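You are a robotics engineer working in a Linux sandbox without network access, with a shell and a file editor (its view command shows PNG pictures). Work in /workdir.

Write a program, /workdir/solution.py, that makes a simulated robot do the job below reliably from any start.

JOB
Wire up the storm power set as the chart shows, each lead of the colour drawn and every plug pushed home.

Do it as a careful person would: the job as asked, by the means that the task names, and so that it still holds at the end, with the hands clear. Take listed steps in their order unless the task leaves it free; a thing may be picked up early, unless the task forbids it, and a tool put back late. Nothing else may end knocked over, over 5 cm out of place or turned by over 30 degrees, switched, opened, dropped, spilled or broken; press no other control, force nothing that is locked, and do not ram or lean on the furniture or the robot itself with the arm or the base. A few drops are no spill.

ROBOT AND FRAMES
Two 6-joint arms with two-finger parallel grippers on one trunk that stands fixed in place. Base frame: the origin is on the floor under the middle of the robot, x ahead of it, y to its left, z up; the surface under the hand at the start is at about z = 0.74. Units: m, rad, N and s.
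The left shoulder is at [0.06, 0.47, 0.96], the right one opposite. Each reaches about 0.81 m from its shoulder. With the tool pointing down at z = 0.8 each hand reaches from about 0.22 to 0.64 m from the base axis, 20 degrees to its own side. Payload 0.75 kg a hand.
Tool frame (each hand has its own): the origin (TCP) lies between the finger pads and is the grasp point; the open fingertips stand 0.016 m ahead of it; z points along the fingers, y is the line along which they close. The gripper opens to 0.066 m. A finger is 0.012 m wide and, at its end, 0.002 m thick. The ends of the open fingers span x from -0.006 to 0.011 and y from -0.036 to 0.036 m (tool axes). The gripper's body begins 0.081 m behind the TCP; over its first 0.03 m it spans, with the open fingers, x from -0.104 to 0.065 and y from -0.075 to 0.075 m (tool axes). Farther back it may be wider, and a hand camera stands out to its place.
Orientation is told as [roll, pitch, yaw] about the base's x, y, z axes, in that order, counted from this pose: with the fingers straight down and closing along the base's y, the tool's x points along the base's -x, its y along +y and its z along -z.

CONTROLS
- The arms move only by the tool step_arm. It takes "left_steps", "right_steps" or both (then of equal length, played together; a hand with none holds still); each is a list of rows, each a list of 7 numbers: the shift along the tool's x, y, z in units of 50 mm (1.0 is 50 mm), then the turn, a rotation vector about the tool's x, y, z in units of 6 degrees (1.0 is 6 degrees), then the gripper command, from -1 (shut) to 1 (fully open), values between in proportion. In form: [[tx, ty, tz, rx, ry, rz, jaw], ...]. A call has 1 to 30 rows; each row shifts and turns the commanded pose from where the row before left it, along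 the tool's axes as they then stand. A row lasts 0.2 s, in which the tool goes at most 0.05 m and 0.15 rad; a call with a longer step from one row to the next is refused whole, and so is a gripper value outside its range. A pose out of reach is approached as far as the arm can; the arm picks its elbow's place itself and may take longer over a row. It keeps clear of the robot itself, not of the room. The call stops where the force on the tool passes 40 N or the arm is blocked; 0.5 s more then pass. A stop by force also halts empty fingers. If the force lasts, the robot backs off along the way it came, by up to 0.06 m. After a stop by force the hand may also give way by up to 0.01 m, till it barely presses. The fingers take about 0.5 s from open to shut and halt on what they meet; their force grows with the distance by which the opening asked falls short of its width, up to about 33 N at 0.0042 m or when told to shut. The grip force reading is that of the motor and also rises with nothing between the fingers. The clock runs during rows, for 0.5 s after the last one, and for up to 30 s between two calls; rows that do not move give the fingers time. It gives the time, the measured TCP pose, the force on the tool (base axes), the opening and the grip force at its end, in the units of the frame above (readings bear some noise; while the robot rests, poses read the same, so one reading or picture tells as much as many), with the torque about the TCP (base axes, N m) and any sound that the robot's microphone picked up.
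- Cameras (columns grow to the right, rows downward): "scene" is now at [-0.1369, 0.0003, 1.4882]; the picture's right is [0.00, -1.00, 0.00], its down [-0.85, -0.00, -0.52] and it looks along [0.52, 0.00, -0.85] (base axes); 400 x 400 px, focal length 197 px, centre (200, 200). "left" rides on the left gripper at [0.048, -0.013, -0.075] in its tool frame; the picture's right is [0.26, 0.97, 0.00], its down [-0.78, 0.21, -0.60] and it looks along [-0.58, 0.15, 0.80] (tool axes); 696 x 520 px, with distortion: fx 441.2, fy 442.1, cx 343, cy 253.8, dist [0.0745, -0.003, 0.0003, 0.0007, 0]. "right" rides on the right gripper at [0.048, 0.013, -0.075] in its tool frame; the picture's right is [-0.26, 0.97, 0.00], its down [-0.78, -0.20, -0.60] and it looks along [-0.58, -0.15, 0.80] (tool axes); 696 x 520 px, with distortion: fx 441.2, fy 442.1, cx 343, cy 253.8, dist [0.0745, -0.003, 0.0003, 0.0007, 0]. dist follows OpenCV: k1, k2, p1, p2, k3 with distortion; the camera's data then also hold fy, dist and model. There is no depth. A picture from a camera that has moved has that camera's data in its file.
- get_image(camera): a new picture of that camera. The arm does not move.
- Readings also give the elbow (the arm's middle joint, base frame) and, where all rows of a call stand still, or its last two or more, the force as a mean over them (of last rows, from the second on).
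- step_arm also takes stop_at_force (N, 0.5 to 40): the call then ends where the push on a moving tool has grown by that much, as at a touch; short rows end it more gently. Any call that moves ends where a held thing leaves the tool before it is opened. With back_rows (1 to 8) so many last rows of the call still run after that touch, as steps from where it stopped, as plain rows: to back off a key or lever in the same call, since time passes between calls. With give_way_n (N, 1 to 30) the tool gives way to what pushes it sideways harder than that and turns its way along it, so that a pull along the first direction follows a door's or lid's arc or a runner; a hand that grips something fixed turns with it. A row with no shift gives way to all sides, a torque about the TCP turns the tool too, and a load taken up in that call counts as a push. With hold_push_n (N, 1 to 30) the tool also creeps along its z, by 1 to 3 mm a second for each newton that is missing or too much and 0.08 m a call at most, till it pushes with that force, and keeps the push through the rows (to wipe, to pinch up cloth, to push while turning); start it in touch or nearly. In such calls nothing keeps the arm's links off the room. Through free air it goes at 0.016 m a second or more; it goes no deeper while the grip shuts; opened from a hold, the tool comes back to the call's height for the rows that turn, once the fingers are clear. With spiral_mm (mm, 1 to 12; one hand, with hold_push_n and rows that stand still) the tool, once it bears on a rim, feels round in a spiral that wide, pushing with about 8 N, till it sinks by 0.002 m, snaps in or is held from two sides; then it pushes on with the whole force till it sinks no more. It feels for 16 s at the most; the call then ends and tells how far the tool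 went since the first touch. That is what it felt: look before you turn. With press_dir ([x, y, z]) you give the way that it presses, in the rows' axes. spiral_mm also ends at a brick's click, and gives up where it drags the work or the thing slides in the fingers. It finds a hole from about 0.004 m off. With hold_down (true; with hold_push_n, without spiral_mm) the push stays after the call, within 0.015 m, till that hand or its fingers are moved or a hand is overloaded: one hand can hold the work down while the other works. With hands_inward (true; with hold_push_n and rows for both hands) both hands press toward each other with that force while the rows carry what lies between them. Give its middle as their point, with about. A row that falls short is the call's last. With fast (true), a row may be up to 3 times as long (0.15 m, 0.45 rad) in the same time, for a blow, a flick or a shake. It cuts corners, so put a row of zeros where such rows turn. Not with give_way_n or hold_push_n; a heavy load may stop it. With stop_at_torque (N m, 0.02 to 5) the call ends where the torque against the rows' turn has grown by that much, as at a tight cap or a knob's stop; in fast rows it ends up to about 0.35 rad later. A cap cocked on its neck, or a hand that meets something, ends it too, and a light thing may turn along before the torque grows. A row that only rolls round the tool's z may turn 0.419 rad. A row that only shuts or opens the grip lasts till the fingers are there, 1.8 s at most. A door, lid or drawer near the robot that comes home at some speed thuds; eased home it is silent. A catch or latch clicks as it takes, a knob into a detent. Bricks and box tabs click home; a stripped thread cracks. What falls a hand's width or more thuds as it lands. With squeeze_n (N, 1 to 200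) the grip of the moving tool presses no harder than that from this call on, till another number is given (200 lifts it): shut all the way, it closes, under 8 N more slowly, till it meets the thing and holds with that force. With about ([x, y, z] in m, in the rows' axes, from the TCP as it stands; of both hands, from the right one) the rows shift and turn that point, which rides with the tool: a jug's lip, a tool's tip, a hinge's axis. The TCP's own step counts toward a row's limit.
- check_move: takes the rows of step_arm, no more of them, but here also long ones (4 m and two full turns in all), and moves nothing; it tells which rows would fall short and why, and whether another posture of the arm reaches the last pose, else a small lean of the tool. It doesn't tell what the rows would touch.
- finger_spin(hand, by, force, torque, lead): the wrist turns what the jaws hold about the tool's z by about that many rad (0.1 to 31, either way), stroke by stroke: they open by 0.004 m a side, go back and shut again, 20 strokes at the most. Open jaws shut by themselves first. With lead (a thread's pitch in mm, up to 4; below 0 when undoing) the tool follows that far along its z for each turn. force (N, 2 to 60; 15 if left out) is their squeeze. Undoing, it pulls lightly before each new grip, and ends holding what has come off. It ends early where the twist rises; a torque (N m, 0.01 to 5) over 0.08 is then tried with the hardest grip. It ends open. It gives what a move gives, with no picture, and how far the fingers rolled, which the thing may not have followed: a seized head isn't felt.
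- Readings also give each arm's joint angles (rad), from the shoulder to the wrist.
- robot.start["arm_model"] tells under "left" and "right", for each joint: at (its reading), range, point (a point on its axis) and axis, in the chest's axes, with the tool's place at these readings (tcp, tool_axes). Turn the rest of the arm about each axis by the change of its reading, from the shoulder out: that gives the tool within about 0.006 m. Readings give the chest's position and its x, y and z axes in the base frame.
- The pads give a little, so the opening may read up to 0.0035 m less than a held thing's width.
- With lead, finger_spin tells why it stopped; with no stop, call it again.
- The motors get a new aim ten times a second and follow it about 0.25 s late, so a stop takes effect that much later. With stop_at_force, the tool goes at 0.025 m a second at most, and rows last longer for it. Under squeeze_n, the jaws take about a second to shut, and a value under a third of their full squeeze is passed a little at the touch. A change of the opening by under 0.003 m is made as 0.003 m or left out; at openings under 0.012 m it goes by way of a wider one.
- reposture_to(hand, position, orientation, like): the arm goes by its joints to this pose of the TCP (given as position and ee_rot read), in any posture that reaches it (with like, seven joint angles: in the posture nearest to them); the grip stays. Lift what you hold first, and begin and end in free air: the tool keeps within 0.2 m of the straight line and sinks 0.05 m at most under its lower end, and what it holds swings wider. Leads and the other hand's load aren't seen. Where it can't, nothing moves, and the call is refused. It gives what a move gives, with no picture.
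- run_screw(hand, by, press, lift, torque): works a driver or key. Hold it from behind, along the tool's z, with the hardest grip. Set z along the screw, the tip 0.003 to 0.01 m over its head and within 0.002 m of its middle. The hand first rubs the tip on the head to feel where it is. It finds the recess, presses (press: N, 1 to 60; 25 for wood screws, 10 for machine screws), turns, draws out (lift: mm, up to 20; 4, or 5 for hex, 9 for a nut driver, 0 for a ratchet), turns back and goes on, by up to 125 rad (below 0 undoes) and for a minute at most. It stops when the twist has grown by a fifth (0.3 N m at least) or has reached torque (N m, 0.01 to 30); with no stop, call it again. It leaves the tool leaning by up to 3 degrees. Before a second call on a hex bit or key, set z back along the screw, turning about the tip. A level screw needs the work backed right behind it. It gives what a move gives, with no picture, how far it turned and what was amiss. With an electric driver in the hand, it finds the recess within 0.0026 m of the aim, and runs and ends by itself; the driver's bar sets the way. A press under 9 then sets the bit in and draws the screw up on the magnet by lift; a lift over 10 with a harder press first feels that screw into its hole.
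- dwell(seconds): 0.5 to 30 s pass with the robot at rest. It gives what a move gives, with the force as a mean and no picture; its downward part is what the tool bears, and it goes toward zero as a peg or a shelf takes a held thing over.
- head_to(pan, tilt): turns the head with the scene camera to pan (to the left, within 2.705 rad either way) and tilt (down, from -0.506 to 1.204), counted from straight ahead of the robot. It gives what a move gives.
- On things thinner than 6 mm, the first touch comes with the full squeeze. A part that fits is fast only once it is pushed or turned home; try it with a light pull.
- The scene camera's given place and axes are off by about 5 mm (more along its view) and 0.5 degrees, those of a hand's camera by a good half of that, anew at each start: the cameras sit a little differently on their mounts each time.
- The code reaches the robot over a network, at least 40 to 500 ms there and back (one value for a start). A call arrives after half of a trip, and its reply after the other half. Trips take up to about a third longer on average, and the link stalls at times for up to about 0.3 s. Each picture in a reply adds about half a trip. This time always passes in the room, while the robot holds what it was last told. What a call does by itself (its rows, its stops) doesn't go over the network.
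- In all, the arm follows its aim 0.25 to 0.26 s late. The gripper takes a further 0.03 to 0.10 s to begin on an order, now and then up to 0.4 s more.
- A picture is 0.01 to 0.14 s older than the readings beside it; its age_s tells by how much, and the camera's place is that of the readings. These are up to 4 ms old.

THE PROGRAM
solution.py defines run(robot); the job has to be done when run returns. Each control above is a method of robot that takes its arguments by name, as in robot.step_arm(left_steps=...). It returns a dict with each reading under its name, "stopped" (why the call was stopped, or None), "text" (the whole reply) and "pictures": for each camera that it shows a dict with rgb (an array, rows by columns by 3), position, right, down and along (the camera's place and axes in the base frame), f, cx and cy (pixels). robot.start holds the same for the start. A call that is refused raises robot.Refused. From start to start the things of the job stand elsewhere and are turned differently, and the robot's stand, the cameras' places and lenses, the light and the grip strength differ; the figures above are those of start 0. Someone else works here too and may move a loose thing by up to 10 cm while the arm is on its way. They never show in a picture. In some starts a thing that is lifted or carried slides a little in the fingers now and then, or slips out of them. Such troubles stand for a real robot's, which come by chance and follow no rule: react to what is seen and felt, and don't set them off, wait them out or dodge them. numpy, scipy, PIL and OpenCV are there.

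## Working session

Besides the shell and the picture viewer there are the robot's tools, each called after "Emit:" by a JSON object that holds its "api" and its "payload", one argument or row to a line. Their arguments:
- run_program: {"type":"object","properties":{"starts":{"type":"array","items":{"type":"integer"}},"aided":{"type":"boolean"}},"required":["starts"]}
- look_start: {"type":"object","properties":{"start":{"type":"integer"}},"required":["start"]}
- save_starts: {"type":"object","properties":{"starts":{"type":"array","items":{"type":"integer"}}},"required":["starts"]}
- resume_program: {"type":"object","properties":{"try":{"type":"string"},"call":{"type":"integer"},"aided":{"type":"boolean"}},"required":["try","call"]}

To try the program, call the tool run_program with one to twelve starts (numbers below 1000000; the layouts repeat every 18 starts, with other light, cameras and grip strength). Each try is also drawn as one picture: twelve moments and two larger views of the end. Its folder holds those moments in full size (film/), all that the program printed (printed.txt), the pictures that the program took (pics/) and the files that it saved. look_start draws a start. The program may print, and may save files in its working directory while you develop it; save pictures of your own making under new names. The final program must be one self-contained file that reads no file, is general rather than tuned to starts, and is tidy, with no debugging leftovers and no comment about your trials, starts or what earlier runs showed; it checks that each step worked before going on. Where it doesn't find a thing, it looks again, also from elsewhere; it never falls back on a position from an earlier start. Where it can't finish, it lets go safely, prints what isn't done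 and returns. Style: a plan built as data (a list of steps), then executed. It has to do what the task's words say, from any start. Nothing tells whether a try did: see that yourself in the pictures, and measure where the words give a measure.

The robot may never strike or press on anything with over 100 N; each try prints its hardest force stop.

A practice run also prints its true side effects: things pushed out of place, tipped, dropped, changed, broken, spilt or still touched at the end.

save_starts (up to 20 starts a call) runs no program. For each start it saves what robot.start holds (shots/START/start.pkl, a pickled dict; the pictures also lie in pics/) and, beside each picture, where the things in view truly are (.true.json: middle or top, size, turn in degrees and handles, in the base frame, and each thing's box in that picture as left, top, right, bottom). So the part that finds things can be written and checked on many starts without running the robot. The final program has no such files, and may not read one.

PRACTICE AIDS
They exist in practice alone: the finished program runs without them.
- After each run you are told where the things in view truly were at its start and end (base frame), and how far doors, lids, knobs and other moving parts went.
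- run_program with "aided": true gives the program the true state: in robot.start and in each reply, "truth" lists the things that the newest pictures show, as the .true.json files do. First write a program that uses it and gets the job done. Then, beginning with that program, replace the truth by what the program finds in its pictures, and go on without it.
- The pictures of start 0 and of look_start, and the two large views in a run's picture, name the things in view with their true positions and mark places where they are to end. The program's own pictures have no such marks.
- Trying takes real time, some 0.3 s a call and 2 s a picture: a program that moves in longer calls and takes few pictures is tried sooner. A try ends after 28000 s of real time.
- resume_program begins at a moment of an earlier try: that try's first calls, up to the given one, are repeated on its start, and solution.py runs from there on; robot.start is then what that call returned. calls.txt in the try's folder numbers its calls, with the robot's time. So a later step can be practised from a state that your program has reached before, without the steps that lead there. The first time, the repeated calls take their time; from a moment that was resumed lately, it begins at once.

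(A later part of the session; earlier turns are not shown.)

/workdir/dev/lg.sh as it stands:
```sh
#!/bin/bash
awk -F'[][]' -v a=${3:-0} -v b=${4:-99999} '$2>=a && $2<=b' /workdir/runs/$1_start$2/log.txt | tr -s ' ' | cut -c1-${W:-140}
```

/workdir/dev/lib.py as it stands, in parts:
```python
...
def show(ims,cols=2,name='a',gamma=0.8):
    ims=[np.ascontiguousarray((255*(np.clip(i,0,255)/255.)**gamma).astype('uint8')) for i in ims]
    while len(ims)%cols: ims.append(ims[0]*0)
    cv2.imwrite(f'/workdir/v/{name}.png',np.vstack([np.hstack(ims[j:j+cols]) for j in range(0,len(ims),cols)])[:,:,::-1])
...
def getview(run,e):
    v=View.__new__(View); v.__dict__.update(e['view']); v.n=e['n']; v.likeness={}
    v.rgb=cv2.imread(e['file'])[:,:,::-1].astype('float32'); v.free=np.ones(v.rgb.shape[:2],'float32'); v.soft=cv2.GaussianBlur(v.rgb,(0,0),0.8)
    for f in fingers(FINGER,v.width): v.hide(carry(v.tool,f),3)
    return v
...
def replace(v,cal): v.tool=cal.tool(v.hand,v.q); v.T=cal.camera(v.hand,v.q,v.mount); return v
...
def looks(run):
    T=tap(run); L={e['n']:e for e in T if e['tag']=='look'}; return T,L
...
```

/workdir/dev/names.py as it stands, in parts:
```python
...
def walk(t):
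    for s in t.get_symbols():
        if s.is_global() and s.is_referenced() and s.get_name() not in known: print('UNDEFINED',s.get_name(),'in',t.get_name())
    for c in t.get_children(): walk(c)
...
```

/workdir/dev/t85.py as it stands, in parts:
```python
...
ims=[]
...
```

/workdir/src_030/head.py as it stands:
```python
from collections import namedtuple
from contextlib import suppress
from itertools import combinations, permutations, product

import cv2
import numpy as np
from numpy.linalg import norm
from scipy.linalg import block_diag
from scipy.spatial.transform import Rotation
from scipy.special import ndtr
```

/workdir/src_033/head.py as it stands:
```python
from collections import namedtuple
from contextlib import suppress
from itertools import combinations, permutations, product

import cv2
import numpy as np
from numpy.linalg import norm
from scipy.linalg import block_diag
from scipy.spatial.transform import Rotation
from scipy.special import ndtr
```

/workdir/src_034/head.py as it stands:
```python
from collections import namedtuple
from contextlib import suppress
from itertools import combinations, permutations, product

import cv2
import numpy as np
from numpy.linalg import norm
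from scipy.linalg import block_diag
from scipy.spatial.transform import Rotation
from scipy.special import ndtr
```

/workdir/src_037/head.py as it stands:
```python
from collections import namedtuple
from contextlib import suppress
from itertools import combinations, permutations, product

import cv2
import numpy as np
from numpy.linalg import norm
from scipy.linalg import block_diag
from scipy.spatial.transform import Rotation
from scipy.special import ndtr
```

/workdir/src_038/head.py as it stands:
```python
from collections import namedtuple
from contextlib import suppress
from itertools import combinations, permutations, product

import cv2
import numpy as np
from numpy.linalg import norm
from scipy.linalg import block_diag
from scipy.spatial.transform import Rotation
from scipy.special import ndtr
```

```bash
cd /workdir && cat src/i_insert.py src/j_review.py src/z_plan.py; cat dev/build.sh; cat dev/v6.py
```

```text
# ---------------------------------------------------------------- plugging in

# How far a fit may shift and turn a plug in the fingers, and a socket before them.
HELD = [0.003, 0.003, 0.003, 0.02, 0.08, 0.02]
ON_FACE = [0.0003, 0.003, 0.003, 0.01, 0.01]

# The tip's way to the hole: depth, share of the miss that is learnt, whether to look; then the aims of the tries.
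APPROACH = [(-0.042, 0.8, False), (-0.029, 0.6, True), (-0.017, 0.5, True), (-0.01, 0.4, False), (-0.004, 0.4, False)]
ASIDES = 0.001 * np.array([(0, 0.5), (0, 1.7), (0, -0.7), (-1.3, 0.5), (1.3, 0.5), (0, 0.5)])

# The pushes that take a plug home: force, and how far the hand bears to the left and upward meanwhile.
PUSHES = [(10, 0, 0), (15, 0, 0), (19, 0, 0), (23, 0, 0), (26, 0, 0), (29, 0, 0), (26, 0, -0.0015),
          (26, 0, 0.0015), (26, 0.002, 0), (26, -0.002, 0), (32, 0, 0)]

# How a plug was brought to its socket: the grasp, the plug's roll and the socket as then seen.
Seat = namedtuple("Seat", "grasp roll socket")


def tip_of(plug):
    return carry(plug.T, [KINDS[plug.kind].pin_length, 0, 0])


def fit_near(view, plug, starts):
    """The best fit of a held plug from several starting shifts; none is good whose top isn't bare."""
    steps, windows = (any_steps, (2, 1.5, 1, 0.7, 0.4)) if plug.colour == "white" else (colour_steps, (3, 2, 1.2, 0.7, 0.4))
    fits = [fit_plug(view, plug._replace(T=plug.T @ nudge(start)), HELD, windows, steps) for start in starts]
    fits = [fit._replace(score=fit.score * np.interp(bare_share(view, fit), (0, 0.8, 0.95), (0, 0.7, 1))) for fit in fits]
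    return max(fits, key=lambda fit: fit.score)


class Wirer(Fetcher):
    """Puts held plugs into their sockets."""

    def __init__(self, robot):
        super().__init__(robot)
        self.seats, self.lead, self.wary = {}, None, True

    def see_held(self, hand):
        """Measure how the plug sits in the fingers; it must not have slid far, nor have a lead caught on it.
        Gives the picture, with the plug and fingers masked."""
        view = self.look(hand)
        view.free[:] = 1
        guess = hand.held._replace(T=view.tool @ hand.held.T)
        fit = fit_near(view, guess, grid([-0.002, 0.002], [0], [-0.002, 0, 0.002], [0], [0], [0]).reshape(-1, 6))
        if fit.score < 0.65:
            starts = grid([-0.007, 0, 0.007], [0], [-0.004, 0, 0.004], [0], [-0.2, 0, 0.2], [0]).reshape(-1, 6)
            fit = max(fit, fit_near(view, guess, starts), key=lambda fit: fit.score)
        d = inverse(guess.T) @ fit.T  #D
        say("  held %.2f" % fit.score, (carry(d, [KINDS[fit.kind].pin_length, 0, 0]) - [KINDS[fit.kind].pin_length, 0, 0]) * 1e3, np.degrees(rotvec(d[:3, :3])), "w %.1f" % (hand.width * 1e3))  #D
        note("held", held=tuple(fit._replace(T=inverse(view.tool) @ fit.T)), guess=tuple(hand.held))  #D
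        if fit.score < 0.58 and self.wary:
            raise Trouble(f"the {fit.colour} plug doesn't sit well in the fingers")
        if fit.score > 0.45:
            fit = fit._replace(T=inverse(view.tool) @ fit.T)
            along = fit.T[:3, 0] * [1, 0, 1] / norm(fit.T[[0, 2], 0])
            across = np.array([0, np.sign(fit.T[1, 1]), 0])
            R = np.column_stack([along, across, cross(along, across)])
            hand.held = fit._replace(T=pose(tip_of(fit) - KINDS[fit.kind].pin_length * along, R))
        for finger in fingers(FINGER, hand.width):
            view.hide(carry(view.tool, finger + [0, hand.held.T[1, 3], 0]), 3)
        for part in PARTS[hand.held[:2]]:
            view.hide(carry(view.tool @ hand.held.T, part), 4)
        return view

    def see_socket(self, view, name, guess):
        """The socket's pose, with its place on the face as this picture shows it, where it does."""
        for y, z in ((0, 0), (0, -3), (0, 3), (3, 0), (-3, 0), (0, -6), (0, 6)):
            fit = fit_socket(view, SOCKETS[name], guess @ pose([0, 0.001 * y, 0.001 * z]), ON_FACE)
            if fit: say("  socket %.2f" % fit[2], gap(fit[0], guess)[:3] * 1e3, np.sqrt(np.diag(fit[1])[:3]) * 1e3)  #D
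            if fit and fit[2] > (0.9 if y or z else 0.8) and norm(gap(fit[0], guess)[:3]) < 0.009:
                return pose(fit[0][:3, 3], guess[:3, :3])
        return guess

    @staticmethod
    def tool_home(hand, socket):
        """Tool pose at which the held plug is home in the socket."""
        return socket @ inverse(hand.held.T)

    def tool_at(self, hand, socket, depth):
        """Tool pose at which the held plug's tip is that deep in the socket."""
        return self.tool_home(hand, socket @ pose([depth - KINDS[hand.held.kind].pin_length, 0, 0]))

    def tip_in(self, hand, socket):
        return carry(inverse(socket) @ self.tool(hand), tip_of(hand.held))

    def line_up(self, hand, name, roll, aside, stages):
        """Bring the tip before the hole in ever shorter steps that all go forward, since such steps
        stop most exactly. Gives the socket's pose, set aside by that much and rolled as the plug is."""
        socket, offset = self.cal.socket(name), pose([0, *aside], turned(roll))
        for depth, learn, look in stages:
            self.shift(hand, self.tool_at(hand, socket @ offset, depth), learn)
            self.check_grip(hand)
            if norm(self.tip_in(hand, socket @ offset)[1:]) > (0.016 if learn > 0.5 else 0.009):
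                say("  at", depth * 1e3, self.tip_in(hand, socket) * 1e3, hand.force)  #D
                raise Trouble(f"the {hand.held.colour} plug is held back on its way to {name}")
            if look:
                socket = self.see_socket(self.see_held(hand), name, socket)
                if self.clearance(self.tool_home(hand, socket @ offset), hand.width, name) < 0.002:
                    raise Trouble(f"the {hand.held.colour} plug has shifted too far in the fingers")
            say("  at", depth * 1e3, self.tip_in(hand, socket) * 1e3, hand.force)  #D
        note("lined", name=name, socket=socket, held=tuple(hand.held), roll=roll, aside=aside, tip=self.tip_in(hand, socket))  #D
        return socket @ offset

    def push(self, hand, socket, depth, force):
        """Aim the tip at that depth and push along the hole with that force besides. Gives the depth reached."""
        q = self.cal.joints(hand.name, self.tool_at(hand, socket, depth))
        hand.press(q, force * socket[:3, 0], self.tool(hand)[:3, :3] @ tip_of(hand.held))
        say("  push", force, self.tip_in(hand, socket) * 1e3, np.degrees(rotvec((inverse(socket) @ self.tool(hand) @ hand.held.T)[:3, :3])), hand.force, hand.snapped)  #D
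        note("push", depth=depth, force=force, tip=self.tip_in(hand, socket), f=hand.force)  #D
        return self.tip_in(hand, socket)[0]

    def feel_in(self, hand, socket):
        """Ease the tip into the hole as far as the catch, so lightly that a miss doesn't turn the plug in the fingers."""
        catch, depth, force = min(KINDS[hand.held.kind].pin_length - 0.0055, 0.008), self.tip_in(hand, socket)[0], 2
        while depth < catch and force < np.interp(depth, (0.001, 0.003), (9, 18)):
            last, depth = depth, self.push(hand, socket, max(depth + (0.0015 if depth < 0.003 else 0.004), 0), force)
            force += 3 * (depth < last + 0.001)
        return depth >= catch

    def push_home(self, hand, socket):
        """Push the plug along the hole as it lies in it, ever harder, until it snaps in or the fingers
        slide on it. Gives how far the hand has gone past the plug's home."""
        length, tip = KINDS[hand.held.kind].pin_length, self.tip_in(hand, socket)
        socket, depth = socket @ pose(tip * [0, 0.7, 0.7]), max(tip[0], length - 0.005)
        with suppress(Trouble):
            for force, *aside in PUSHES:
                if not hand.snapped and depth < length + 0.004:
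                    depth = self.push(hand, socket @ pose([0, *aside]), depth + 0.001, force)
        if not hand.snapped: self.look(hand); note("pushed", socket=socket, held=tuple(hand.held), snapped=hand.snapped)  #D
        return depth - length

    def pull_back(self, hand, socket):
        """Draw the held plug out of the socket; the pop that this may give means no harm."""
        pops = hand.pops
        for _ in range(2):
            if self.tip_in(hand, socket)[0] > -0.015:
                self.shift(hand, self.tool_at(hand, socket, -0.028), 0)
        hand.pops = pops

    def leave(self, hand, name, socket):
        """Take the push off a plug that is home, and let go of it."""
        self.plugged.add(name)
        home = self.tool_home(hand, socket)
        hand.grasp = hand.held = None
        hand.ease(self.cal.joints(hand.name, home))
        self.let_go(hand)
        say("  in", name)  #D

    def insert(self, hand, name, roll, stages=APPROACH):
        """Plug in the plug that is held before the socket; on a miss aim a little aside. If it jams
        twice, or the fingers have slid on it, give up this grasp."""
        jams = []
        for aside in ASIDES:
            socket, hand.snapped, stages = self.line_up(hand, name, roll, aside, stages), False, APPROACH[2:]
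            self.seats[name] = Seat(hand.grasp, roll, socket)
            say("  enter", self.tip_in(hand, socket) * 1e3, aside)  #D
            if self.feel_in(hand, socket):
                jams.append(self.push_home(hand, socket))
            if hand.snapped:
                return self.leave(hand, name, socket)
            say("  MISSED", name)  #D
            self.pull_back(hand, socket)
            self.check_grip(hand)
            if len(jams) == 2 or sum(jams) > 0.001:
                break
        raise Trouble(f"the plug doesn't go into {name}")

    def plug_in(self, lead, plug, name):
        """Put the plug into its socket, if need be by way of a better place on the table. It comes down
        well before the socket, clear of the leads beside that."""
        for relays in range(4):
            say("=====", name)  #D
            grasp, plug, name, view = self.close_in(lead, plug, name, felt=relays > 0)
            hand = grasp.hand
            self.pick(grasp, plug, view)
            name = self.socket_for(lead, hand.held.kind, name)
            on_side = hand.held.kind != SOCKETS[name].kind
            if hand.grasp.turn == 0 and grasp.tilt > 0.1 and not on_side:
                self.see_held(hand)
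                cost, roll = self.best_roll(hand, hand.held.T, name)
                say("  for", name, "cost %.2f roll %.2f" % (cost, roll))  #D
                if cost < 2.5:
                    before = self.tool_at(hand, self.cal.socket(name) @ pose(R=turned(roll)), -0.055)
                    self.travel(hand, shifted(before, [0, 0, 0.04]))
                    return self.insert(hand, name, roll)
            plug = self.lay_down(hand, lead, name)
            if on_side and relays > 0:
                self.at_work = middle(plug)
                raise Stuck(f"the {lead.colour} plug keeps rolling onto its side")
        raise Trouble(f"no grasp of the {lead.colour} plug serves for {name}")

    def set_aside(self, hand):
        """Lay a plug that is still in the hand on the table, backing away from the sockets first."""
        if hand.held is not None:
            self.last_seen[self.lead] = carry(self.tool(hand), middle(hand.held))
            if hand.holds_plug():
                depth = self.in_row(carry(self.tool(hand), tip_of(hand.held)))[0]
                if depth > -0.03:
                    self.shift(hand, shifted(self.tool(hand), -(depth + 0.04) * self.cal.row()[:3, 0]), 0)
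                self.lay_down(hand, self.lead)

    def recover(self):
        """After a mishap: get both hands empty and into free air."""
        for hand in self.hands.values():
            for _ in range(2):
                with suppress(Trouble):
                    self.set_aside(hand)
            with suppress(Trouble):
                if hand.opening <= hand.LIGHT or self.tool(hand)[2, 3] < self.cal.table() + 0.07:
                    self.let_go(hand)
            with suppress(Trouble):
                if hand.adrift:
                    self.park(hand)


# ---------------------------------------------------------------- checking the work

# What a look at a socket shows: how far its plug stands out, and how much that speaks against its being home.
Finding = namedtuple("Finding", "out doubt")
PATIENCE = 4000
SEATED = [0.003, 0.0015, 0.0004, 0.3, 0.02, 0.08]


class Checker(Wirer):
    """Makes sure that the plugs are still home, since handling one lead may pull at another."""

    def __init__(self, robot):
        super().__init__(robot)
        self.grips_at_review, self.pressed = 0, set()

    def examine(self, view, name):
        """The finding for a socket in the picture; None if it is empty."""
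        socket, guess, free = SOCKETS[name], self.cal.socket(name), view.free
        if spot_socket(view, socket, guess, 0.005)[1] > 0.89:
            return None
        for part in PARTS[socket.colour, socket.kind][:2]:
            view.hide(carry(guess, part), 6)
        rings = fit_socket(view, socket, guess, [0.001, 0.003, 0.003, 0.01, 0.01])
        home = pose(rings[0][:3, 3], guess[:3, :3]) if rings and rings[2] > 0.75 else guess
        view.free = free
        view.hide(carry(home, ring(0, 0.0125)), 1)
        starts = grid([0, -0.005, -0.01], [0], [0], [0], [0], [0, 0.2, -0.2]).reshape(-1, 6)
        fit = max((fit_plug(view, Plug(socket.colour, socket.kind, home @ nudge(start), 0), SEATED, (2, 1.5, 1, 0.7))
                   for start in starts), key=lambda fit: fit.score)
        view.free, off = free, inverse(home) @ fit.T
        say("  examine", name, "%.2f x %.1f yaw %.0f" % (fit.score, off[0, 3] * 1e3, np.degrees(heading(off))))  #D
        if fit.score < 0.35:
            return Finding(0.0, 1.5)
        return Finding(max(-off[0, 3] - 0.001, 0), max(-off[0, 3] / 0.003, abs(heading(off)) / 0.18))

    def inspect(self):
        """Findings for all sockets that a plug has been brought to."""
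        findings = dict.fromkeys(self.seats, Finding(0.0, 1.0))
        for y in (-0.385, -0.215, -0.06, 0.06, 0.215, 0.385):
            hand = self.hands["left" if y > 0 else "right"]
            names, goal = [name for name in self.seats if abs(SOCKETS[name].y - y) < 0.05], self.viewpoint(hand, y, 0.19, 0.9)
            if names and goal is not None:
                self.use(hand.name).opening = hand.FULL
                self.travel(hand, goal)
                view = self.look(hand)
                note("inspect")  #D
                findings.update({name: self.examine(view, name) for name in names})
        return findings

    def press_again(self, name, out, anew):
        """Grip the plug in the socket and push it. If that gives no snap and it is to be made sure of,
        plug it in anew. Gives whether it snapped at the push."""
        grasp, roll, socket = self.seats[name]
        held = Plug(SOCKETS[name].colour, SOCKETS[name].kind, inverse(grip_pose(grasp.tilt)), 1)
        hand, goal = self.use(grasp.hand.name), socket @ pose([-out, 0, 0]) @ inverse(held.T)
        say("===== again", name, out, anew)  #D
        self.lead, hand.opening = LEAD_OF[name], opening_for(held.kind)
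        self.travel(hand, goal @ HOVER)
        self.lower(hand, goal)
        hand.grip(hand.LIGHT, squeeze_n=10)
        hand.grip(hand.TIGHT, squeeze_n=200)
        say("width %.1f" % (hand.width * 1e3))  #D
        self.plugged.discard(name)
        hand.grasp, hand.held, hand.snapped = grasp, held, False
        self.check_grip(hand)
        self.push_home(hand, socket)
        snapped = hand.snapped
        if snapped or not anew:
            self.leave(hand, name, socket)
        else:
            self.pull_back(hand, socket)
            self.insert(hand, name, roll, APPROACH[1:])
        self.pressed.add(name)
        return snapped

    def review(self):
        """If anything was handled since the last review, look at all the sockets. Plugs that look amiss
        are pressed again; so are the others, until each pop that was heard is accounted for."""
        hands = self.hands.values()
        if self.grips_at_review == sum(hand.grips for hand in hands):
            return
        findings = self.inspect()
        self.grips_at_review, pops = sum(hand.grips for hand in hands), sum(hand.pops for hand in hands)
        for hand in hands:
            hand.pops = 0
        for name in [name for name, finding in findings.items() if finding is None]:
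            say("  EMPTY", name)  #D
            pops -= name in self.plugged
            self.plugged.discard(name)
            self.last_seen[LEAD_OF[name]] = self.seats.pop(name).socket[:3, 3]
        for name in sorted(self.seats, key=lambda name: -findings[name].doubt):
            amiss, unsure = findings[name].doubt > 1 and name not in self.pressed, name not in self.plugged
            if amiss or unsure or pops > 0:
                try:
                    pops -= self.press_again(name, findings[name].out, unsure or amiss and pops > 0)
                except Trouble:
                    say("TROUBLE", __import__("sys").exc_info()[1])  #D
                    self.recover()

    def connect(self, lead):
        """Plug in the open ends of the lead, trying anew after each mishap. A pop calls for a review
        at once, and so does a socket in which a plug may have been left half way."""
        mishaps = 0
        while self.open_ends(lead):
            if max(hand.reply["clock"] for hand in self.hands.values()) > PATIENCE:
                raise Trouble("this is taking too long")
            self.lead, self.wary = lead, mishaps % 4 < 3
            try:
                self.plug_in(lead, *self.choose(lead))
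            except Trouble as trouble:
                say("TROUBLE", trouble)  #D
                self.failures.append(self.at_work)
                mishaps += 1
                if mishaps == 8:
                    raise
                self.recover()
                if isinstance(trouble, Stuck):
                    with suppress(Trouble):
                        self.tug(lead, self.at_work)
                    self.recover()
            if any(hand.pops for hand in self.hands.values()) or self.seats.keys() - self.plugged:
                self.review()

    def stand_clear(self):
        self.recover()
        for hand in self.hands.values():
            hand.opening = hand.FULL
            self.park(hand)


# ---------------------------------------------------------------- the plan

SETTING_UP = [("find_devices",), ("calibrate", "left"), ("survey", "left"), ("calibrate", "right"), ("survey", "right")]
ROUNDS = 5


def wiring(leads):
    """Later rounds only have work to do where the review finds a socket empty or a lead was left undone."""
    return ([("connect", lead) for lead in leads] + [("review",)]) * ROUNDS + [("stand_clear",)]


def attempt(worker, action, *arguments):
    """Carry out one step; if it fails, get the hands free. Gives whether it worked."""
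    say("#####", action, arguments, max(h.reply["clock"] for h in worker.hands.values()))  #D
    try:
        getattr(worker, action)(*arguments)
        return True
    except Exception as trouble:
        say("FAILED", trouble if isinstance(trouble, Trouble) else __import__("traceback").format_exc())  #D
        print(f"Step {action} failed: {trouble}")
        with suppress(Exception):
            worker.recover()
        return False


def run(robot):
    robot = Tap(robot)  #D
    worker = Checker(robot)
    if any(all(attempt(worker, *step) for step in SETTING_UP) for _ in range(2)):
        for step in wiring(worker.lead_order()):
            attempt(worker, *step)
    missing = [name for name in SOCKETS if name not in worker.plugged]
    print(f"Not done: no plug is home in {', '.join(missing)}." if missing else "All twelve plugs are home.")
    say("END", missing, max(h.reply["clock"] for h in worker.hands.values()))  #D
#!/bin/bash
# build.sh [experiment file]: development build; build.sh final: tidy build
cd /workdir
if [ "$1" = final ]; then cat src/head.py src/[a-z]_*.py | grep -v '#D$' > solution.py
elif [ -n "$1" ]; then cat src/head.py dev/tap.py src/[a-z]_*.py $1 > solution.py
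else cat src/head.py dev/tap.py src/[a-z]_*.py > solution.py; fi
python3 -m py_compile solution.py && python3 dev/names.py && wc -l solution.py
# the k-th inspect picture of the last review
from lib import *
ims=[]; k=float(os.environ.get('K',0.55)); i=int(os.environ.get('I',3))
for run in sys.argv[1:]:
    run=run.replace('s','_start'); T,L=looks(run); ns=[e['n'] for e in T if e['tag']=='inspect'][-6:]
    if not ns: continue
    v=getview(run,L[ns[i]]); im=cv2.resize(v.rgb[::-1,::-1],None,fx=k,fy=k,interpolation=cv2.INTER_AREA); cv2.putText(im,run,(2,14),0,.5,(255,255,0)); ims.append(im)
show(ims,int(os.environ.get('C',4)))
```

```bash
cd /workdir/dev && rm -f v/a.png; cat > v8.py <<'E'
# all six inspect pictures of the last review
from lib import *
k=float(os.environ.get('K',0.62)); ims=[]
for run in sys.argv[1:]:
    run=run.replace('s','_start'); T,L=looks(run); ns=[e['n'] for e in T if e['tag']=='inspect'][-6:]
    for n in ns[::-1]:
        v=getview(run,L[n]); im=cv2.resize(v.rgb[::-1,::-1],None,fx=k,fy=k,interpolation=cv2.INTER_AREA); cv2.putText(im,run,(2,14),0,.5,(255,255,0)); ims.append(im)
show(ims,int(os.environ.get('C',3)))
E
python3 v8.py 038s260; grep examine ../runs/038_start260/log.txt | tail -12; ls ../runs/038_start260/pics | tail -8
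```

```text
[649]   examine battery + 0.73 x -1.8 yaw 0
[649]   examine battery - 0.64 x 0.1 yaw -1
[651]   examine fan 0.76 x -0.4 yaw -0
[653]   examine BAT+ 0.74 x -2.5 yaw 2
[653]   examine FAN 0.74 x -1.1 yaw 2
[653]   examine BAT- 0.64 x -0.4 yaw 1
[656]   examine SUN- 0.63 x -1.1 yaw -0
[656]   examine LAMP 0.51 x -1.3 yaw -1
[656]   examine SUN+ 0.70 x -2.9 yaw 1
[658]   examine lamp 0.73 x 0.4 yaw 1
[660]   examine solar - 0.69 x -1.4 yaw 2
[660]   examine solar + 0.71 x 0.0 yaw -0
706_right.json
706_right.png
709_left.json
709_left.png
711_left.json
711_left.png
714_left.json
714_left.png
```

View /workdir/dev/v/a.png

```text
The path /workdir/dev/v/a.png does not exist. Please provide a valid path.
```

View /workdir/dev/v/a.png

```text
The path /workdir/dev/v/a.png does not exist. Please provide a valid path.
```

```bash
cd /workdir/dev && ls -la v/ | tail -5; cat lib.py
```

```text
import pickle,time,glob,json,sys,os
os.environ['OPENBLAS_NUM_THREADS']='1'
for _f in ['/workdir/src/head.py']+sorted(glob.glob('/workdir/src/[a-y]_*.py')): exec(compile(open(_f).read(),_f,'exec'))
np.set_printoptions(precision=2,suppress=True,linewidth=170)
def start_of(n): return pickle.load(open(f'/workdir/shots/{n}/start.pkl','rb'))
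def show(ims,cols=2,name='a',gamma=0.8):
    ims=[np.ascontiguousarray((255*(np.clip(i,0,255)/255.)**gamma).astype('uint8')) for i in ims]
    while len(ims)%cols: ims.append(ims[0]*0)
    cv2.imwrite(f'/workdir/v/{name}.png',np.vstack([np.hstack(ims[j:j+cols]) for j in range(0,len(ims),cols)])[:,:,::-1])
def tap(run):
    out=[]
    with open(f'/workdir/runs/{run}/tap.pkl','rb') as f:
        while True:
            try: out.append(pickle.load(f))
            except Exception: break
    files=sorted([f for f in glob.glob(f'/workdir/runs/{run}/pics/*.png') if not os.path.basename(f).startswith('000')],key=lambda f:int(os.path.basename(f).split('_')[0]))
    F=dict(zip([e['n'] for e in out if e['tag']=='call' and e['m']=='get_image'],files))
    for e in out: e['file']=F.get(e['n'])
    return out
def getview(run,e):
    v=View.__new__(View); v.__dict__.update(e['view']); v.n=e['n']; v.likeness={}
    v.rgb=cv2.imread(e['file'])[:,:,::-1].astype('float32'); v.free=np.ones(v.rgb.shape[:2],'float32'); v.soft=cv2.GaussianBlur(v.rgb,(0,0),0.8)
    for f in fingers(FINGER,v.width): v.hide(carry(v.tool,f),3)
    return v
def cell(cal):
    c=Cell.__new__(Cell); c.cal=cal; c.greys={}; c.plugged=set(); return c
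def getcal(T,upto=None):
    e=[e for e in T if e['tag']=='look']; cal=Calibration({h:Chain(T[0]['reply'],h) for h in('left','right')},e[0]['row'])
    cal.x=[e for e in T if e['tag'] in('look','sockets') and (upto is None or e['n']<=upto)][-1]['x']; return cal
def replace(v,cal): v.tool=cal.tool(v.hand,v.q); v.T=cal.camera(v.hand,v.q,v.mount); return v
def draw(im,v,p,col=(0,255,255),k=1,o=(0,0)):
    P,n,_=outline(v,p.T,PARTS[p[:2]])
    for u in ((v.project(carry(p.T,P))-o+.5)*k-.5).round().astype(int):
        if 0<=u[0]<im.shape[1] and 0<=u[1]<im.shape[0]: im[u[1],u[0]]=col
def crop(v,p,size=160,span=0.035,text=''):
    u=v.project(middle(p)); r=span*441/norm(middle(p)-v.T[:3,3]); k=size/(2*r); o=u-r
    im=cv2.warpAffine(v.rgb,np.array([[k,0,(.5-o[0])*k-.5],[0,k,(.5-o[1])*k-.5]]),(size,size),flags=cv2.INTER_CUBIC); draw(im,v,p,k=k,o=o)
    im=im[::-1,::-1].copy(); cv2.putText(im,text,(1,11),0,.38,(255,255,0)); return im
def looks(run):
    T=tap(run); L={e['n']:e for e in T if e['tag']=='look'}; return T,L
def hcrop(v,p=None,size=(300,330),k=1.5,text='',extra=None):
    c=v.project(carry(v.tool,[-0.006,0,0.008])); o=c-np.array(size)/k/2
    im=cv2.warpAffine(v.rgb,np.array([[k,0,(.5-o[0])*k-.5],[0,k,(.5-o[1])*k-.5]]),size,flags=cv2.INTER_CUBIC)
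    if p is not None: draw(im,v,p,k=k,o=o)
    if extra is not None:
        for u in ((v.project(extra)-o+.5)*k-.5).round().astype(int):
            if 0<=u[0]<im.shape[1] and 0<=u[1]<im.shape[0]: im[u[1],u[0]]=(255,0,255)
    im=im[::-1,::-1].copy(); cv2.putText(im,text,(1,11),0,.42,(255,255,0)); return im
def plot(rows,W=1500,H=150,name='a'):
    out=[]
    for series in rows:
        im=np.full((H,W,3),255,'uint8'); lo=min(np.nanmin(s) for s in series); hi=max(np.nanmax(s) for s in series)+1e-9
        Y=lambda y:int(H-6-(y-lo)/(hi-lo)*(H-12)); st=10**np.floor(np.log10(hi-lo)); st=st if (hi-lo)/st>3 else st/2
        for g in np.arange(np.ceil(lo/st)*st,hi,st): cv2.line(im,(30,Y(g)),(W,Y(g)),(215,215,215)); cv2.putText(im,'%g'%round(g,6),(0,Y(g)+4),0,.35,(0,0,0))
        for s,c in zip(series,[(200,0,0),(0,0,200),(0,150,0),(0,0,0),(200,0,200),(0,160,160)]):
            P=np.array([[35+i*(W-40)/max(len(s)-1,1),Y(y)] for i,y in enumerate(s)]).astype('int32'); cv2.polylines(im,[P],False,c)
            for p in P: cv2.circle(im,tuple(map(int,p)),1,c,-1)
        im[-1]=0; out.append(im)
    cv2.imwrite(f'/workdir/v/{name}.png',np.vstack(out))ls: cannot access 'v/': No such file or directory
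```

View /workdir/v/a.png

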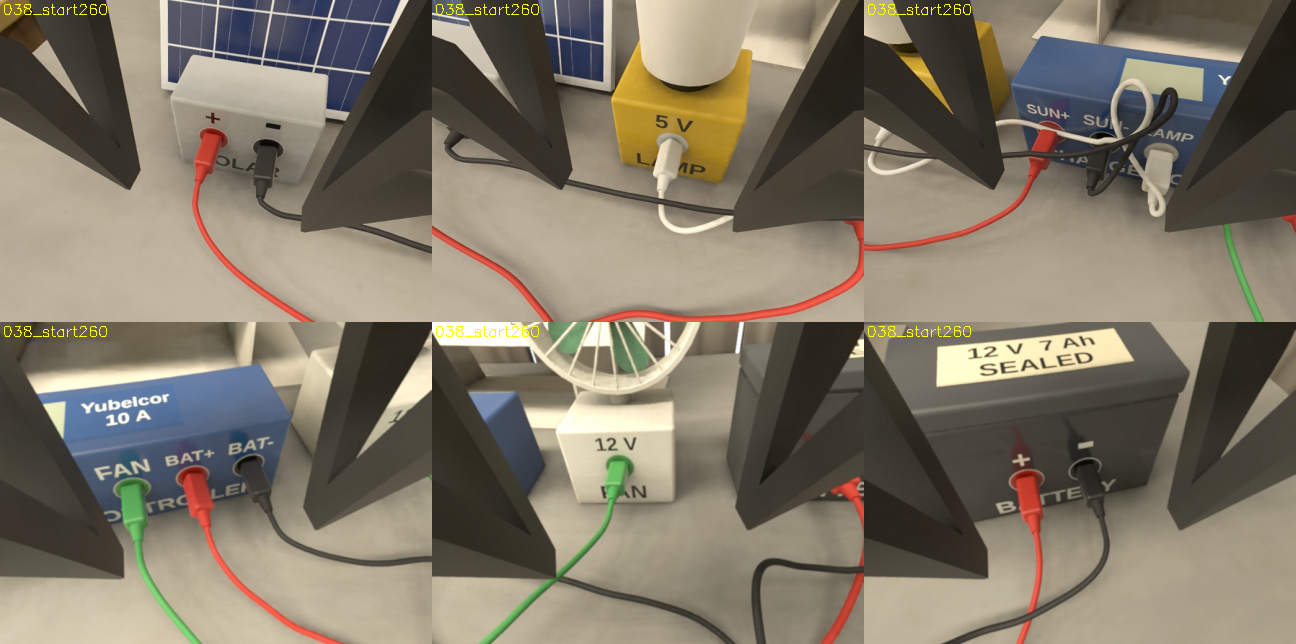

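```bash
cd /workdir && ls start0/pics; ls v | head -50; python3 - <<'E'
import cv2
im=cv2.imread('runs/038_start260/film/11_1332s.png'); print(im.shape)
c=im[75:175,160:275]
cv2.imwrite('v/a.png',cv2.resize(c,None,fx=7,fy=7,interpolation=cv2.INTER_CUBIC))
E
```

```text
000_left.json
000_left.png
000_right.json
000_right.png
000_scene.json
000_scene.png
a.png
b.png
hand0.png
hand1.png
scene0.png
scene1.png
scene2.png
scene_024_start0.pkl
scene_024_start10.pkl
scene_024_start12.pkl
scene_024_start16.pkl
scene_024_start3.pkl
scene_024_start8.pkl
scene_027_start2.pkl
scene_028_start0.pkl
scene_028_start1.pkl
scene_028_start10.pkl
scene_028_start12.pkl
scene_028_start3.pkl
scene_028_start6.pkl
scene_029_start108.pkl
scene_029_start109.pkl
scene_029_start110.pkl
scene_029_start111.pkl
scene_029_start112.pkl
scene_029_start113.pkl
scene_029_start114.pkl
scene_029_start115.pkl
scene_029_start116.pkl
scene_029_start117.pkl
scene_029_start118.pkl
scene_029_start119.pkl
scene_030_start120.pkl
scene_030_start121.pkl
scene_030_start122.pkl
scene_030_start123.pkl
scene_030_start124.pkl
scene_030_start125.pkl
scene_030_start126.pkl
scene_030_start127.pkl
scene_030_start130.pkl
scene_030_start134.pkl
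scene_030_start135.pkl
scene_030_start137.pkl
(400, 640, 3)
```

View /workdir/v/a.png

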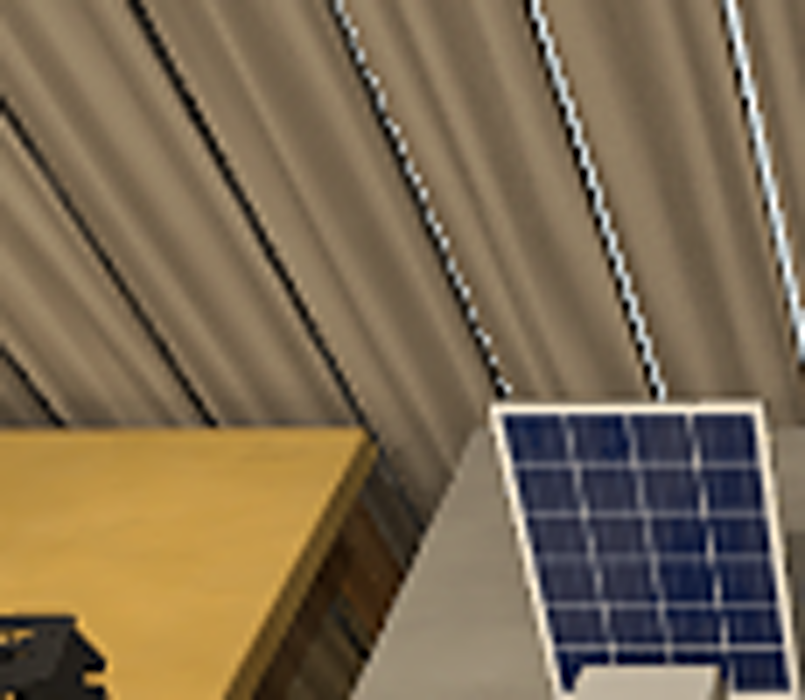

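```bash
cd /workdir && python3 - <<'E'
import cv2,glob,numpy as np
ims=[]
for r in [260,252,254,257,261,269]:
    f=sorted(glob.glob(f'runs/038_start{r}/film/11_*'))[0]
    im=cv2.imread(f)
    c=im[65:175,240:400]
    ims.append(cv2.resize(c,None,fx=3.2,fy=3.2,interpolation=cv2.INTER_CUBIC))
cv2.imwrite('v/a.png',np.vstack([np.hstack(ims[:3]),np.hstack(ims[3:])]))
E
ls runs | head -30
```

```text
002_start0
003_start0
003_start13
003_start6
004_start0
005_start0
006_start0
006_start20
006_start40
007_start0
007_start14
007_start4
007_start7
008_start0
008_start4
008_start7
009_start0
009_start4
009_start7
010_start0
010_start1
010_start2
010_start3
010_start4
010_start5
010_start6
010_start7
010_start8
011_start1
011_start12
```

View /workdir/v/a.png

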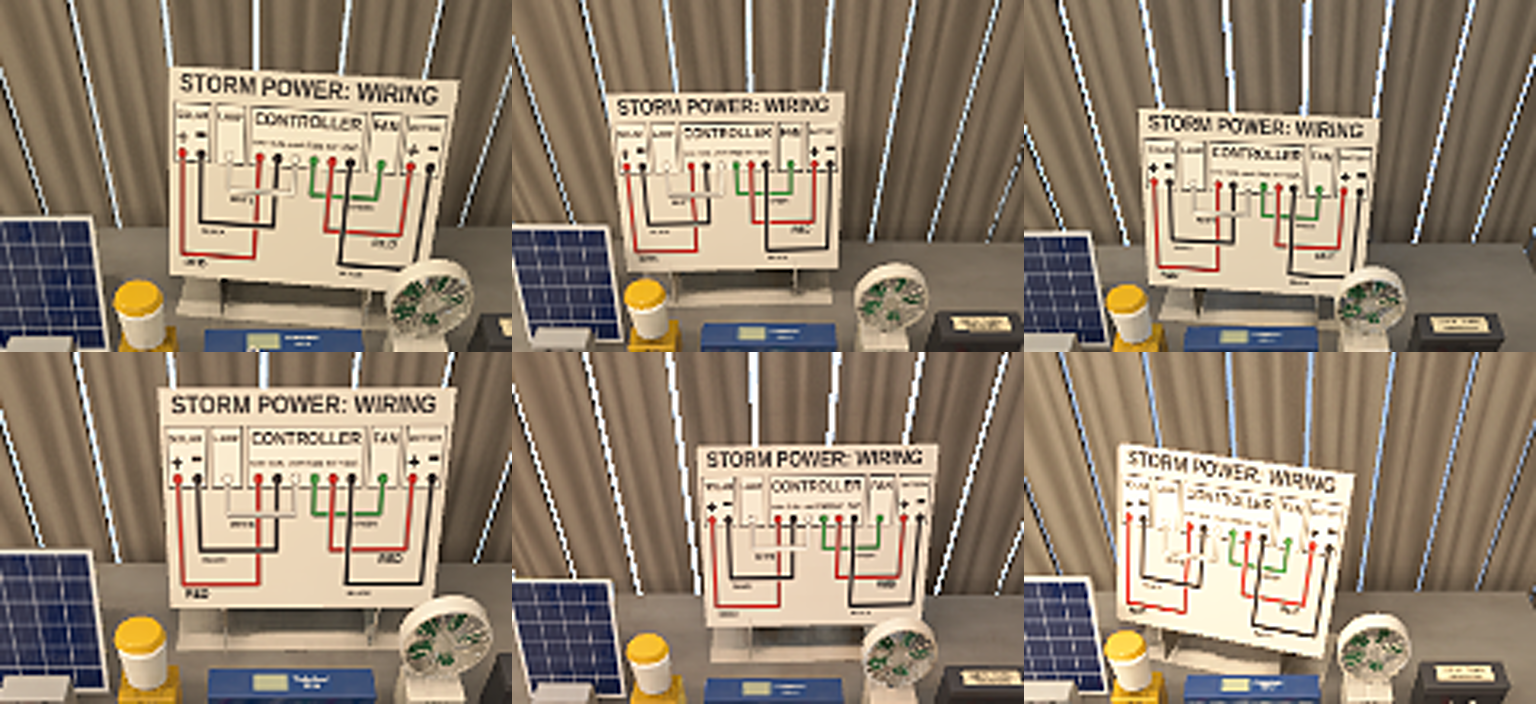

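```bash
cd /workdir && W=170 dev/lg.sh 038 260 322 405 | cut -c1-170
```

```text
[322] held 0.52 [-1.1 1.04 -7.92] [-0.79 21.75 -2.19] w 11.9
[322] TROUBLE the green plug doesn't sit well in the fingers
[322] lay down [-110. 80. -33.5] 83.0 (0.35, 0, 0.0)
[327] lower [ 0.69 -0.36 1.03] [-4.2 -6.5 3.1]
[329] choose [('0.80 0.0', 'barrel', array([-110., 80.]), 'FAN')]
[329] ===== FAN
[331] near right [0.35 0. 0. ] barrel 0.70 moved 2 turn 0.02 [-111.01 77.93 -32.57] 82.0
[331] landings [(-24, 278), (-16, 329), (-8, 230), (0, 189), (8, 119), (16, 206), (24, 220)]
[331] crowded True 0.008 134.0 100.0
[331] room 0.005
[337] lower [ 2.84 2.9 11.12] [-2.8 -7.1 10.1]
[340] down [ 0.9 1.58 8.17 13.66 -6.45 -2.98] [ 5. 7.1 -0.6]
[341] gentle 15.0 6.8 0
[342] lifted 13.9
[343] width 12.4 ['barrel'] 28.1
[345] held 0.22 [-1.89 1.04 -5.25] [-0.45 0.21 -0.73] w 12.5
[345] for FAN cost 0.00 roll 0.00
[347] at -42.0 [-47.29 11.14 6.04] [-1.9 6.1 1.6]
[349] held 0.65 [ -2.4 1.16 -10.35] [ 0.26 8.22 -0.21] w 12.2
[349] socket 0.91 [-0.03 -0.53 -0.16] [0.09 0.01 0.05]
[349] at -29.0 [-35.71 9.29 -6.66] [-3.3 9.8 1.6]
[351] held 0.65 [-0.54 0.07 2.06] [ 0.49 -2.72 -0.18] w 12.4
[351] socket 0.91 [-0.31 0.31 0.18] [0.14 0.02 0.07]
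[351] at -17.0 [-24.08 7.63 5.62] [ 1.6 18.5 -2.4]
[352] at -10.0 [-17.79 7.7 -1.14] [-8.6 10.3 2.8]
[353] at -4.0 [-12.52 7.07 -0.75] [-10.9 11. 2.9]
[353] enter [-12.52 7.07 -1.25] [0. 0.]
[354] push 2 [-4.23 6.04 -0.16] [0.1 0.06 0.71] [-10.28 11.78 2.39] False
[355] push 2 [-3.92 5.95 -0.06] [0.2 0.06 0.65] [-9.82 13.41 1.84] False
[356] push 5 [-3.15 6.18 0.45] [0.11 0.06 0.6 ] [-10.3 13.58 1.69] False
[357] push 8 [-2.13 5.82 1.19] [ 0.2 -0.22 0.58] [-8.97 16.32 1.66] False
[358] push 8 [-2.03 5.82 1.09] [ 0.2 -0.22 0.58] [-8.67 17.86 1.69] False
[358] MISSED FAN
[361] held 0.66 [ 1.62 -1.03 -7.91] [-1.83 4.8 -0.46] w 12.2
[361] socket 0.88 [-1.03 -0.43 0.67] [0.14 0.03 0.07]
[361] at -17.0 [-14.21 2.75 -6.83] [-5.9 14. 1.3]
[362] at -10.0 [-10.56 2.39 2.58] [ 2.6 26.4 -4.8]
[363] at -4.0 [-6.49 3.43 -0.69] [-7.6 14.1 -0.1]
[363] enter [-6.49 3.43 -2.39] [0. 0.]
[364] push 2 [-3.6 3.44 -0.73] [-0.21 -0.09 0.59] [-7.35 17.09 0.29] False
[365] push 2 [-3.3 3.33 -0.82] [-0.21 -0.09 0.59] [-6.95 17.56 0.54] False
[366] push 5 [-1.86 3.69 0.33] [-0.35 -0.22 0.95] [-9.51 14.03 -0.19] False
[367] push 5 [-1.57 3.56 0.33] [-0.31 -0.21 0.87] [-9.49 14.63 -0.13] False
[368] push 8 [-0.34 3.1 1. ] [-0.25 -0.49 0.55] [-7.92 18.58 0.51] False
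[369] push 8 [0.06 3.3 1.2 ] [-0.2 -0.5 0.69] [-10.1 16.25 0.14] False
[369] MISSED FAN
[372] held 0.65 [ 0.35 -0.2 -3.15] [-0.55 5.06 -1.28] w 12.2
[372] socket 0.92 [-0.78 -0.35 0.38] [0.2 0.04 0.1 ]
[372] at -17.0 [-14.29 0.96 -0.77] [-3.9 14.3 1. ]
[373] at -10.0 [-7.74 -0.27 0.18] [ 0.6 22.6 1.8]
[374] at -4.0 [-2.54 1.06 0.93] [-4.5 15.1 1.4]
[374] enter [-2.54 1.06 1.63] [ 0. -0.]
[375] push 2 [0.04 1.02 1.24] [-0.4 -0.41 0.26] [-6.33 15.6 1.8 ] False
[376] push 2 [2.23 1.43 0.73] [-0.36 -0.4 0.24] [-6.52 14.45 1.92] False
[377] TROUBLE the right arm stopped: stopped in row 3 (right hand): the held thing left the tool; the commanded pose is now the measured one
[383] examine battery + 0.72 x -1.6 yaw 0
[385] examine fan 0.76 x -0.2 yaw -0
[387] examine BAT+ 0.74 x -2.7 yaw 2
[390] examine SUN- 0.63 x -0.9 yaw -1
[390] examine LAMP 0.58 x -1.2 yaw -2
[392] examine lamp 0.72 x -0.2 yaw 1
[394] examine solar - 0.69 x -1.3 yaw 2
[394] EMPTY FAN
[397] search ('FAN', 'fan') 0 0 ['0.84']
[397] choose [('0.84 4.0', 'barrel', array([-24., -51.]), 'FAN')]
[397] ===== FAN
[397] TROUBLE the green plug is hemmed in
[403] tug right [-24.16 -50.6 -33.24] [-87.16 -52.6 -33.5 ] 11.0 [-77.94 -45. 0. ]
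```

```bash
cd /workdir && dev/build.sh final && cat dev/names.py && grep -n "say(\|note(\|Tap\|truth\|open(\|#D" solution.py; awk 'length>125' solution.py | wc -l; awk 'length>125 {print FNR": "length}' solution.py | tr '\n' ' '; python3 -m pyflakes solution.py 2>&1 | head; python3 -m pycodestyle --version 2>&1 | head -1; head -20 solution.py; cat dev/tap.py
```

```text
1927 solution.py
# undefined globals, unknown self./hand. attributes, unused functions
import ast,builtins,symtable,sys,re
src=open('/workdir/solution.py').read(); top=symtable.symtable(src,'s','exec')
known={s.get_name() for s in top.get_symbols() if s.is_assigned() or s.is_imported() or s.is_namespace()}|set(dir(builtins))
def walk(t):
    for s in t.get_symbols():
        if s.is_global() and s.is_referenced() and s.get_name() not in known: print('UNDEFINED',s.get_name(),'in',t.get_name())
    for c in t.get_children(): walk(c)
walk(top)
tree=ast.parse(src); defs={n.name for n in ast.walk(tree) if isinstance(n,ast.FunctionDef)}
attrs=defs|{n.attr for n in ast.walk(tree) if isinstance(n,ast.Attribute) and isinstance(n.ctx,ast.Store)}|{n.id for c in ast.walk(tree) if isinstance(c,ast.ClassDef) for a in c.body if isinstance(a,ast.Assign) for n in ast.walk(a) if isinstance(n,ast.Name)}
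for n in ast.walk(tree):
    if isinstance(n,ast.Attribute) and isinstance(n.value,ast.Name) and n.value.id in('self','hand','view','wirer') and n.attr not in attrs: print('NO ATTR',n.value.id,n.attr,n.lineno)
for d in sorted(defs|(known-set(dir(builtins)))):
    if len(re.findall(r'\b'+d+r'\b',src))==1 and not d.startswith('_') and d!='run': print('unused',d)
5
491: 128 492: 129 1071: 126 1487: 142 1814: 126 
python3.13: No module named pyflakes
python3.13: No module named pycodestyle
from collections import namedtuple
from contextlib import suppress
from itertools import combinations, permutations, product

import cv2
import numpy as np
from numpy.linalg import norm
from scipy.linalg import block_diag
from scipy.spatial.transform import Rotation
from scipy.special import ndtr

# ---------------------------------------------------------------- rigid poses (4 x 4)

def rot(vector):
    return cv2.Rodrigues(np.asarray(vector, float))[0]


def rotvec(R):
    return Rotation.from_matrix(R).as_rotvec()

import pickle as _pk, time as _tm
_N=[0]
def _put(o):
    with open('tap.pkl','ab') as f: _pk.dump(o,f)
def note(tag,**k):
    if 'view' in k: k['view']={a:b for a,b in vars(k['view']).items() if a not in('rgb','soft','free','table','likeness')}
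    _put(dict(tag=tag,n=_N[0],**k))
def say(*a):
    with open('log.txt','a') as f: print('[%d]'%_N[0],*a,file=f)
np.set_printoptions(precision=2,suppress=True,linewidth=200)
CAP=[1800]
class TimeUp(Exception): pass
class Tap:
    clock=0
    def __init__(s,r):
        s.r=r; s.start=r.start; s.Refused=r.Refused; s.truth=r.start.get('truth'); note('start',reply={k:v for k,v in r.start.items() if k!='pictures'})
    def __getattr__(s,m):
        def f(**k):
            if s.clock>CAP[0]: raise TimeUp()
            try: r=getattr(s.r,m)(**k)
            except s.Refused as e: say('REFUSED',m,e); raise
            s.clock=r.get('clock',s.clock); _N[0]+=1; s.truth=r.get('truth',s.truth)
            note('call',m=m,k=k,reply={a:b for a,b in r.items() if a!='pictures'},cpu=_tm.process_time()); return r
        return f
```

```bash
cd /workdir && cat > dev/unused.py <<'E'
import ast
src=open('/workdir/solution.py').read(); tree=ast.parse(src)
st={n.attr for n in ast.walk(tree) if isinstance(n,ast.Attribute) and isinstance(n.ctx,ast.Store)}
ld={n.attr for n in ast.walk(tree) if isinstance(n,ast.Attribute) and isinstance(n.ctx,ast.Load)}
print('attrs never read',st-ld)
for f in ast.walk(tree):
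    if isinstance(f,ast.FunctionDef):
        s={n.id for n in ast.walk(f) if isinstance(n,ast.Name) and isinstance(n.ctx,ast.Store)}|{a.arg for a in f.args.args}
        l={n.id for n in ast.walk(f) if isinstance(n,ast.Name) and isinstance(n.ctx,ast.Load)}
        u=s-l-{'_','self'}
        if u: print(f.name,f.lineno,u)
for i,l in enumerate(src.split('\n'),1):
    if len(l)>120: print(i,len(l),l.strip()[:70])
E
python3 dev/unused.py
```

```text
attrs never read {'force'}
any_steps 528 {'part', 'plug'}
facing 1026 {'hand'}
491 128 measure = {"red": lambda: (r - g) / 0.7, "green": lambda: (g - np.maxi
492 129 "black": lambda: -np.log(0.05 + 0.95 * np.maximum(r, g)) / 0.7, "white
569 123 score = np.max(np.array([[0.5, 0.25, 0.25], [0.4, 0.1, 0.5]] if plug.k
593 123 soft, scores = cv2.GaussianBlur(cv2.resize(image, None, fx=0.5, fy=0.5
632 124 probes = view.project(carry(T, points)) + shifts[:, None] + np.array([
641 122 if len(chosen) < 3 and score > 0.06 and all(norm(place - p) > 0.009 or
676 121 fits = [fit_plug(view, Plug(plug.colour, kind, T, 0), spread * LYING, 
739 123 "black": (least > 0.6 * most) & (most < 1), "white": (least > 0.7 * mo
818 121 """The aim that leaves the joints at q when they come from that way. T
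908 123 out = [np.maximum(boxes[:, 0] - x, x - boxes[:, 1]), np.maximum(boxes[
1015 122 spots = [spot_socket(view, SOCKETS[name], shifted(guess, depth * ray /
1071 126 known = known or bool(self.sight_sockets(view, ["lamp", "LAMP", "FAN",
1219 123 own = [plug for plug in self.loose if self.owner(plug) == lead and sel
1328 121 grasps = {hand: Grasp(hand, tilt, 0, 0) for cost, hand, tilt in holds[
1361 122 """Bring a hand over the plug and measure it from there. Gives the gra
1379 123 seen = min(found, key=lambda p: norm(middle(p) - middle(plug)) - 0.1 *
1405 121 options = [(crowding(taken, plug, along, 0.005) + 2 * crowding(taken, 
1416 121 room = min((0.005, 0.0085, 0.012), key=lambda room: crowding(taken, pl
1469 122 crowded = crowding(taken, plug, 0, 0.012) + crowding(taken, plug, 0.01
1487 142 if along <= 0 and crowding(taken, plug, along + 0.018, 0.003) > 15 and
1496 123 return any(norm(carry(T, BODY_MIDDLE) * [0.3, 1, 0] + [0.021, 0, 0]) <
1509 123 cost = 20 * abs(apart - 0.07) + 12 * abs(self.in_row(end + (point - pl
1520 125 """Draw a plug that is stuck near the point into the open by its lead,
1599 124 steps, windows = (any_steps, (2, 1.5, 1, 0.7, 0.4)) if plug.colour == 
1601 122 fits = [fit._replace(score=fit.score * np.interp(bare_share(view, fit)
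1678 122 """Ease the tip into the hole as far as the catch, so lightly that a m
1814 126 names, goal = [name for name in self.seats if abs(SOCKETS[name].y - y)
```

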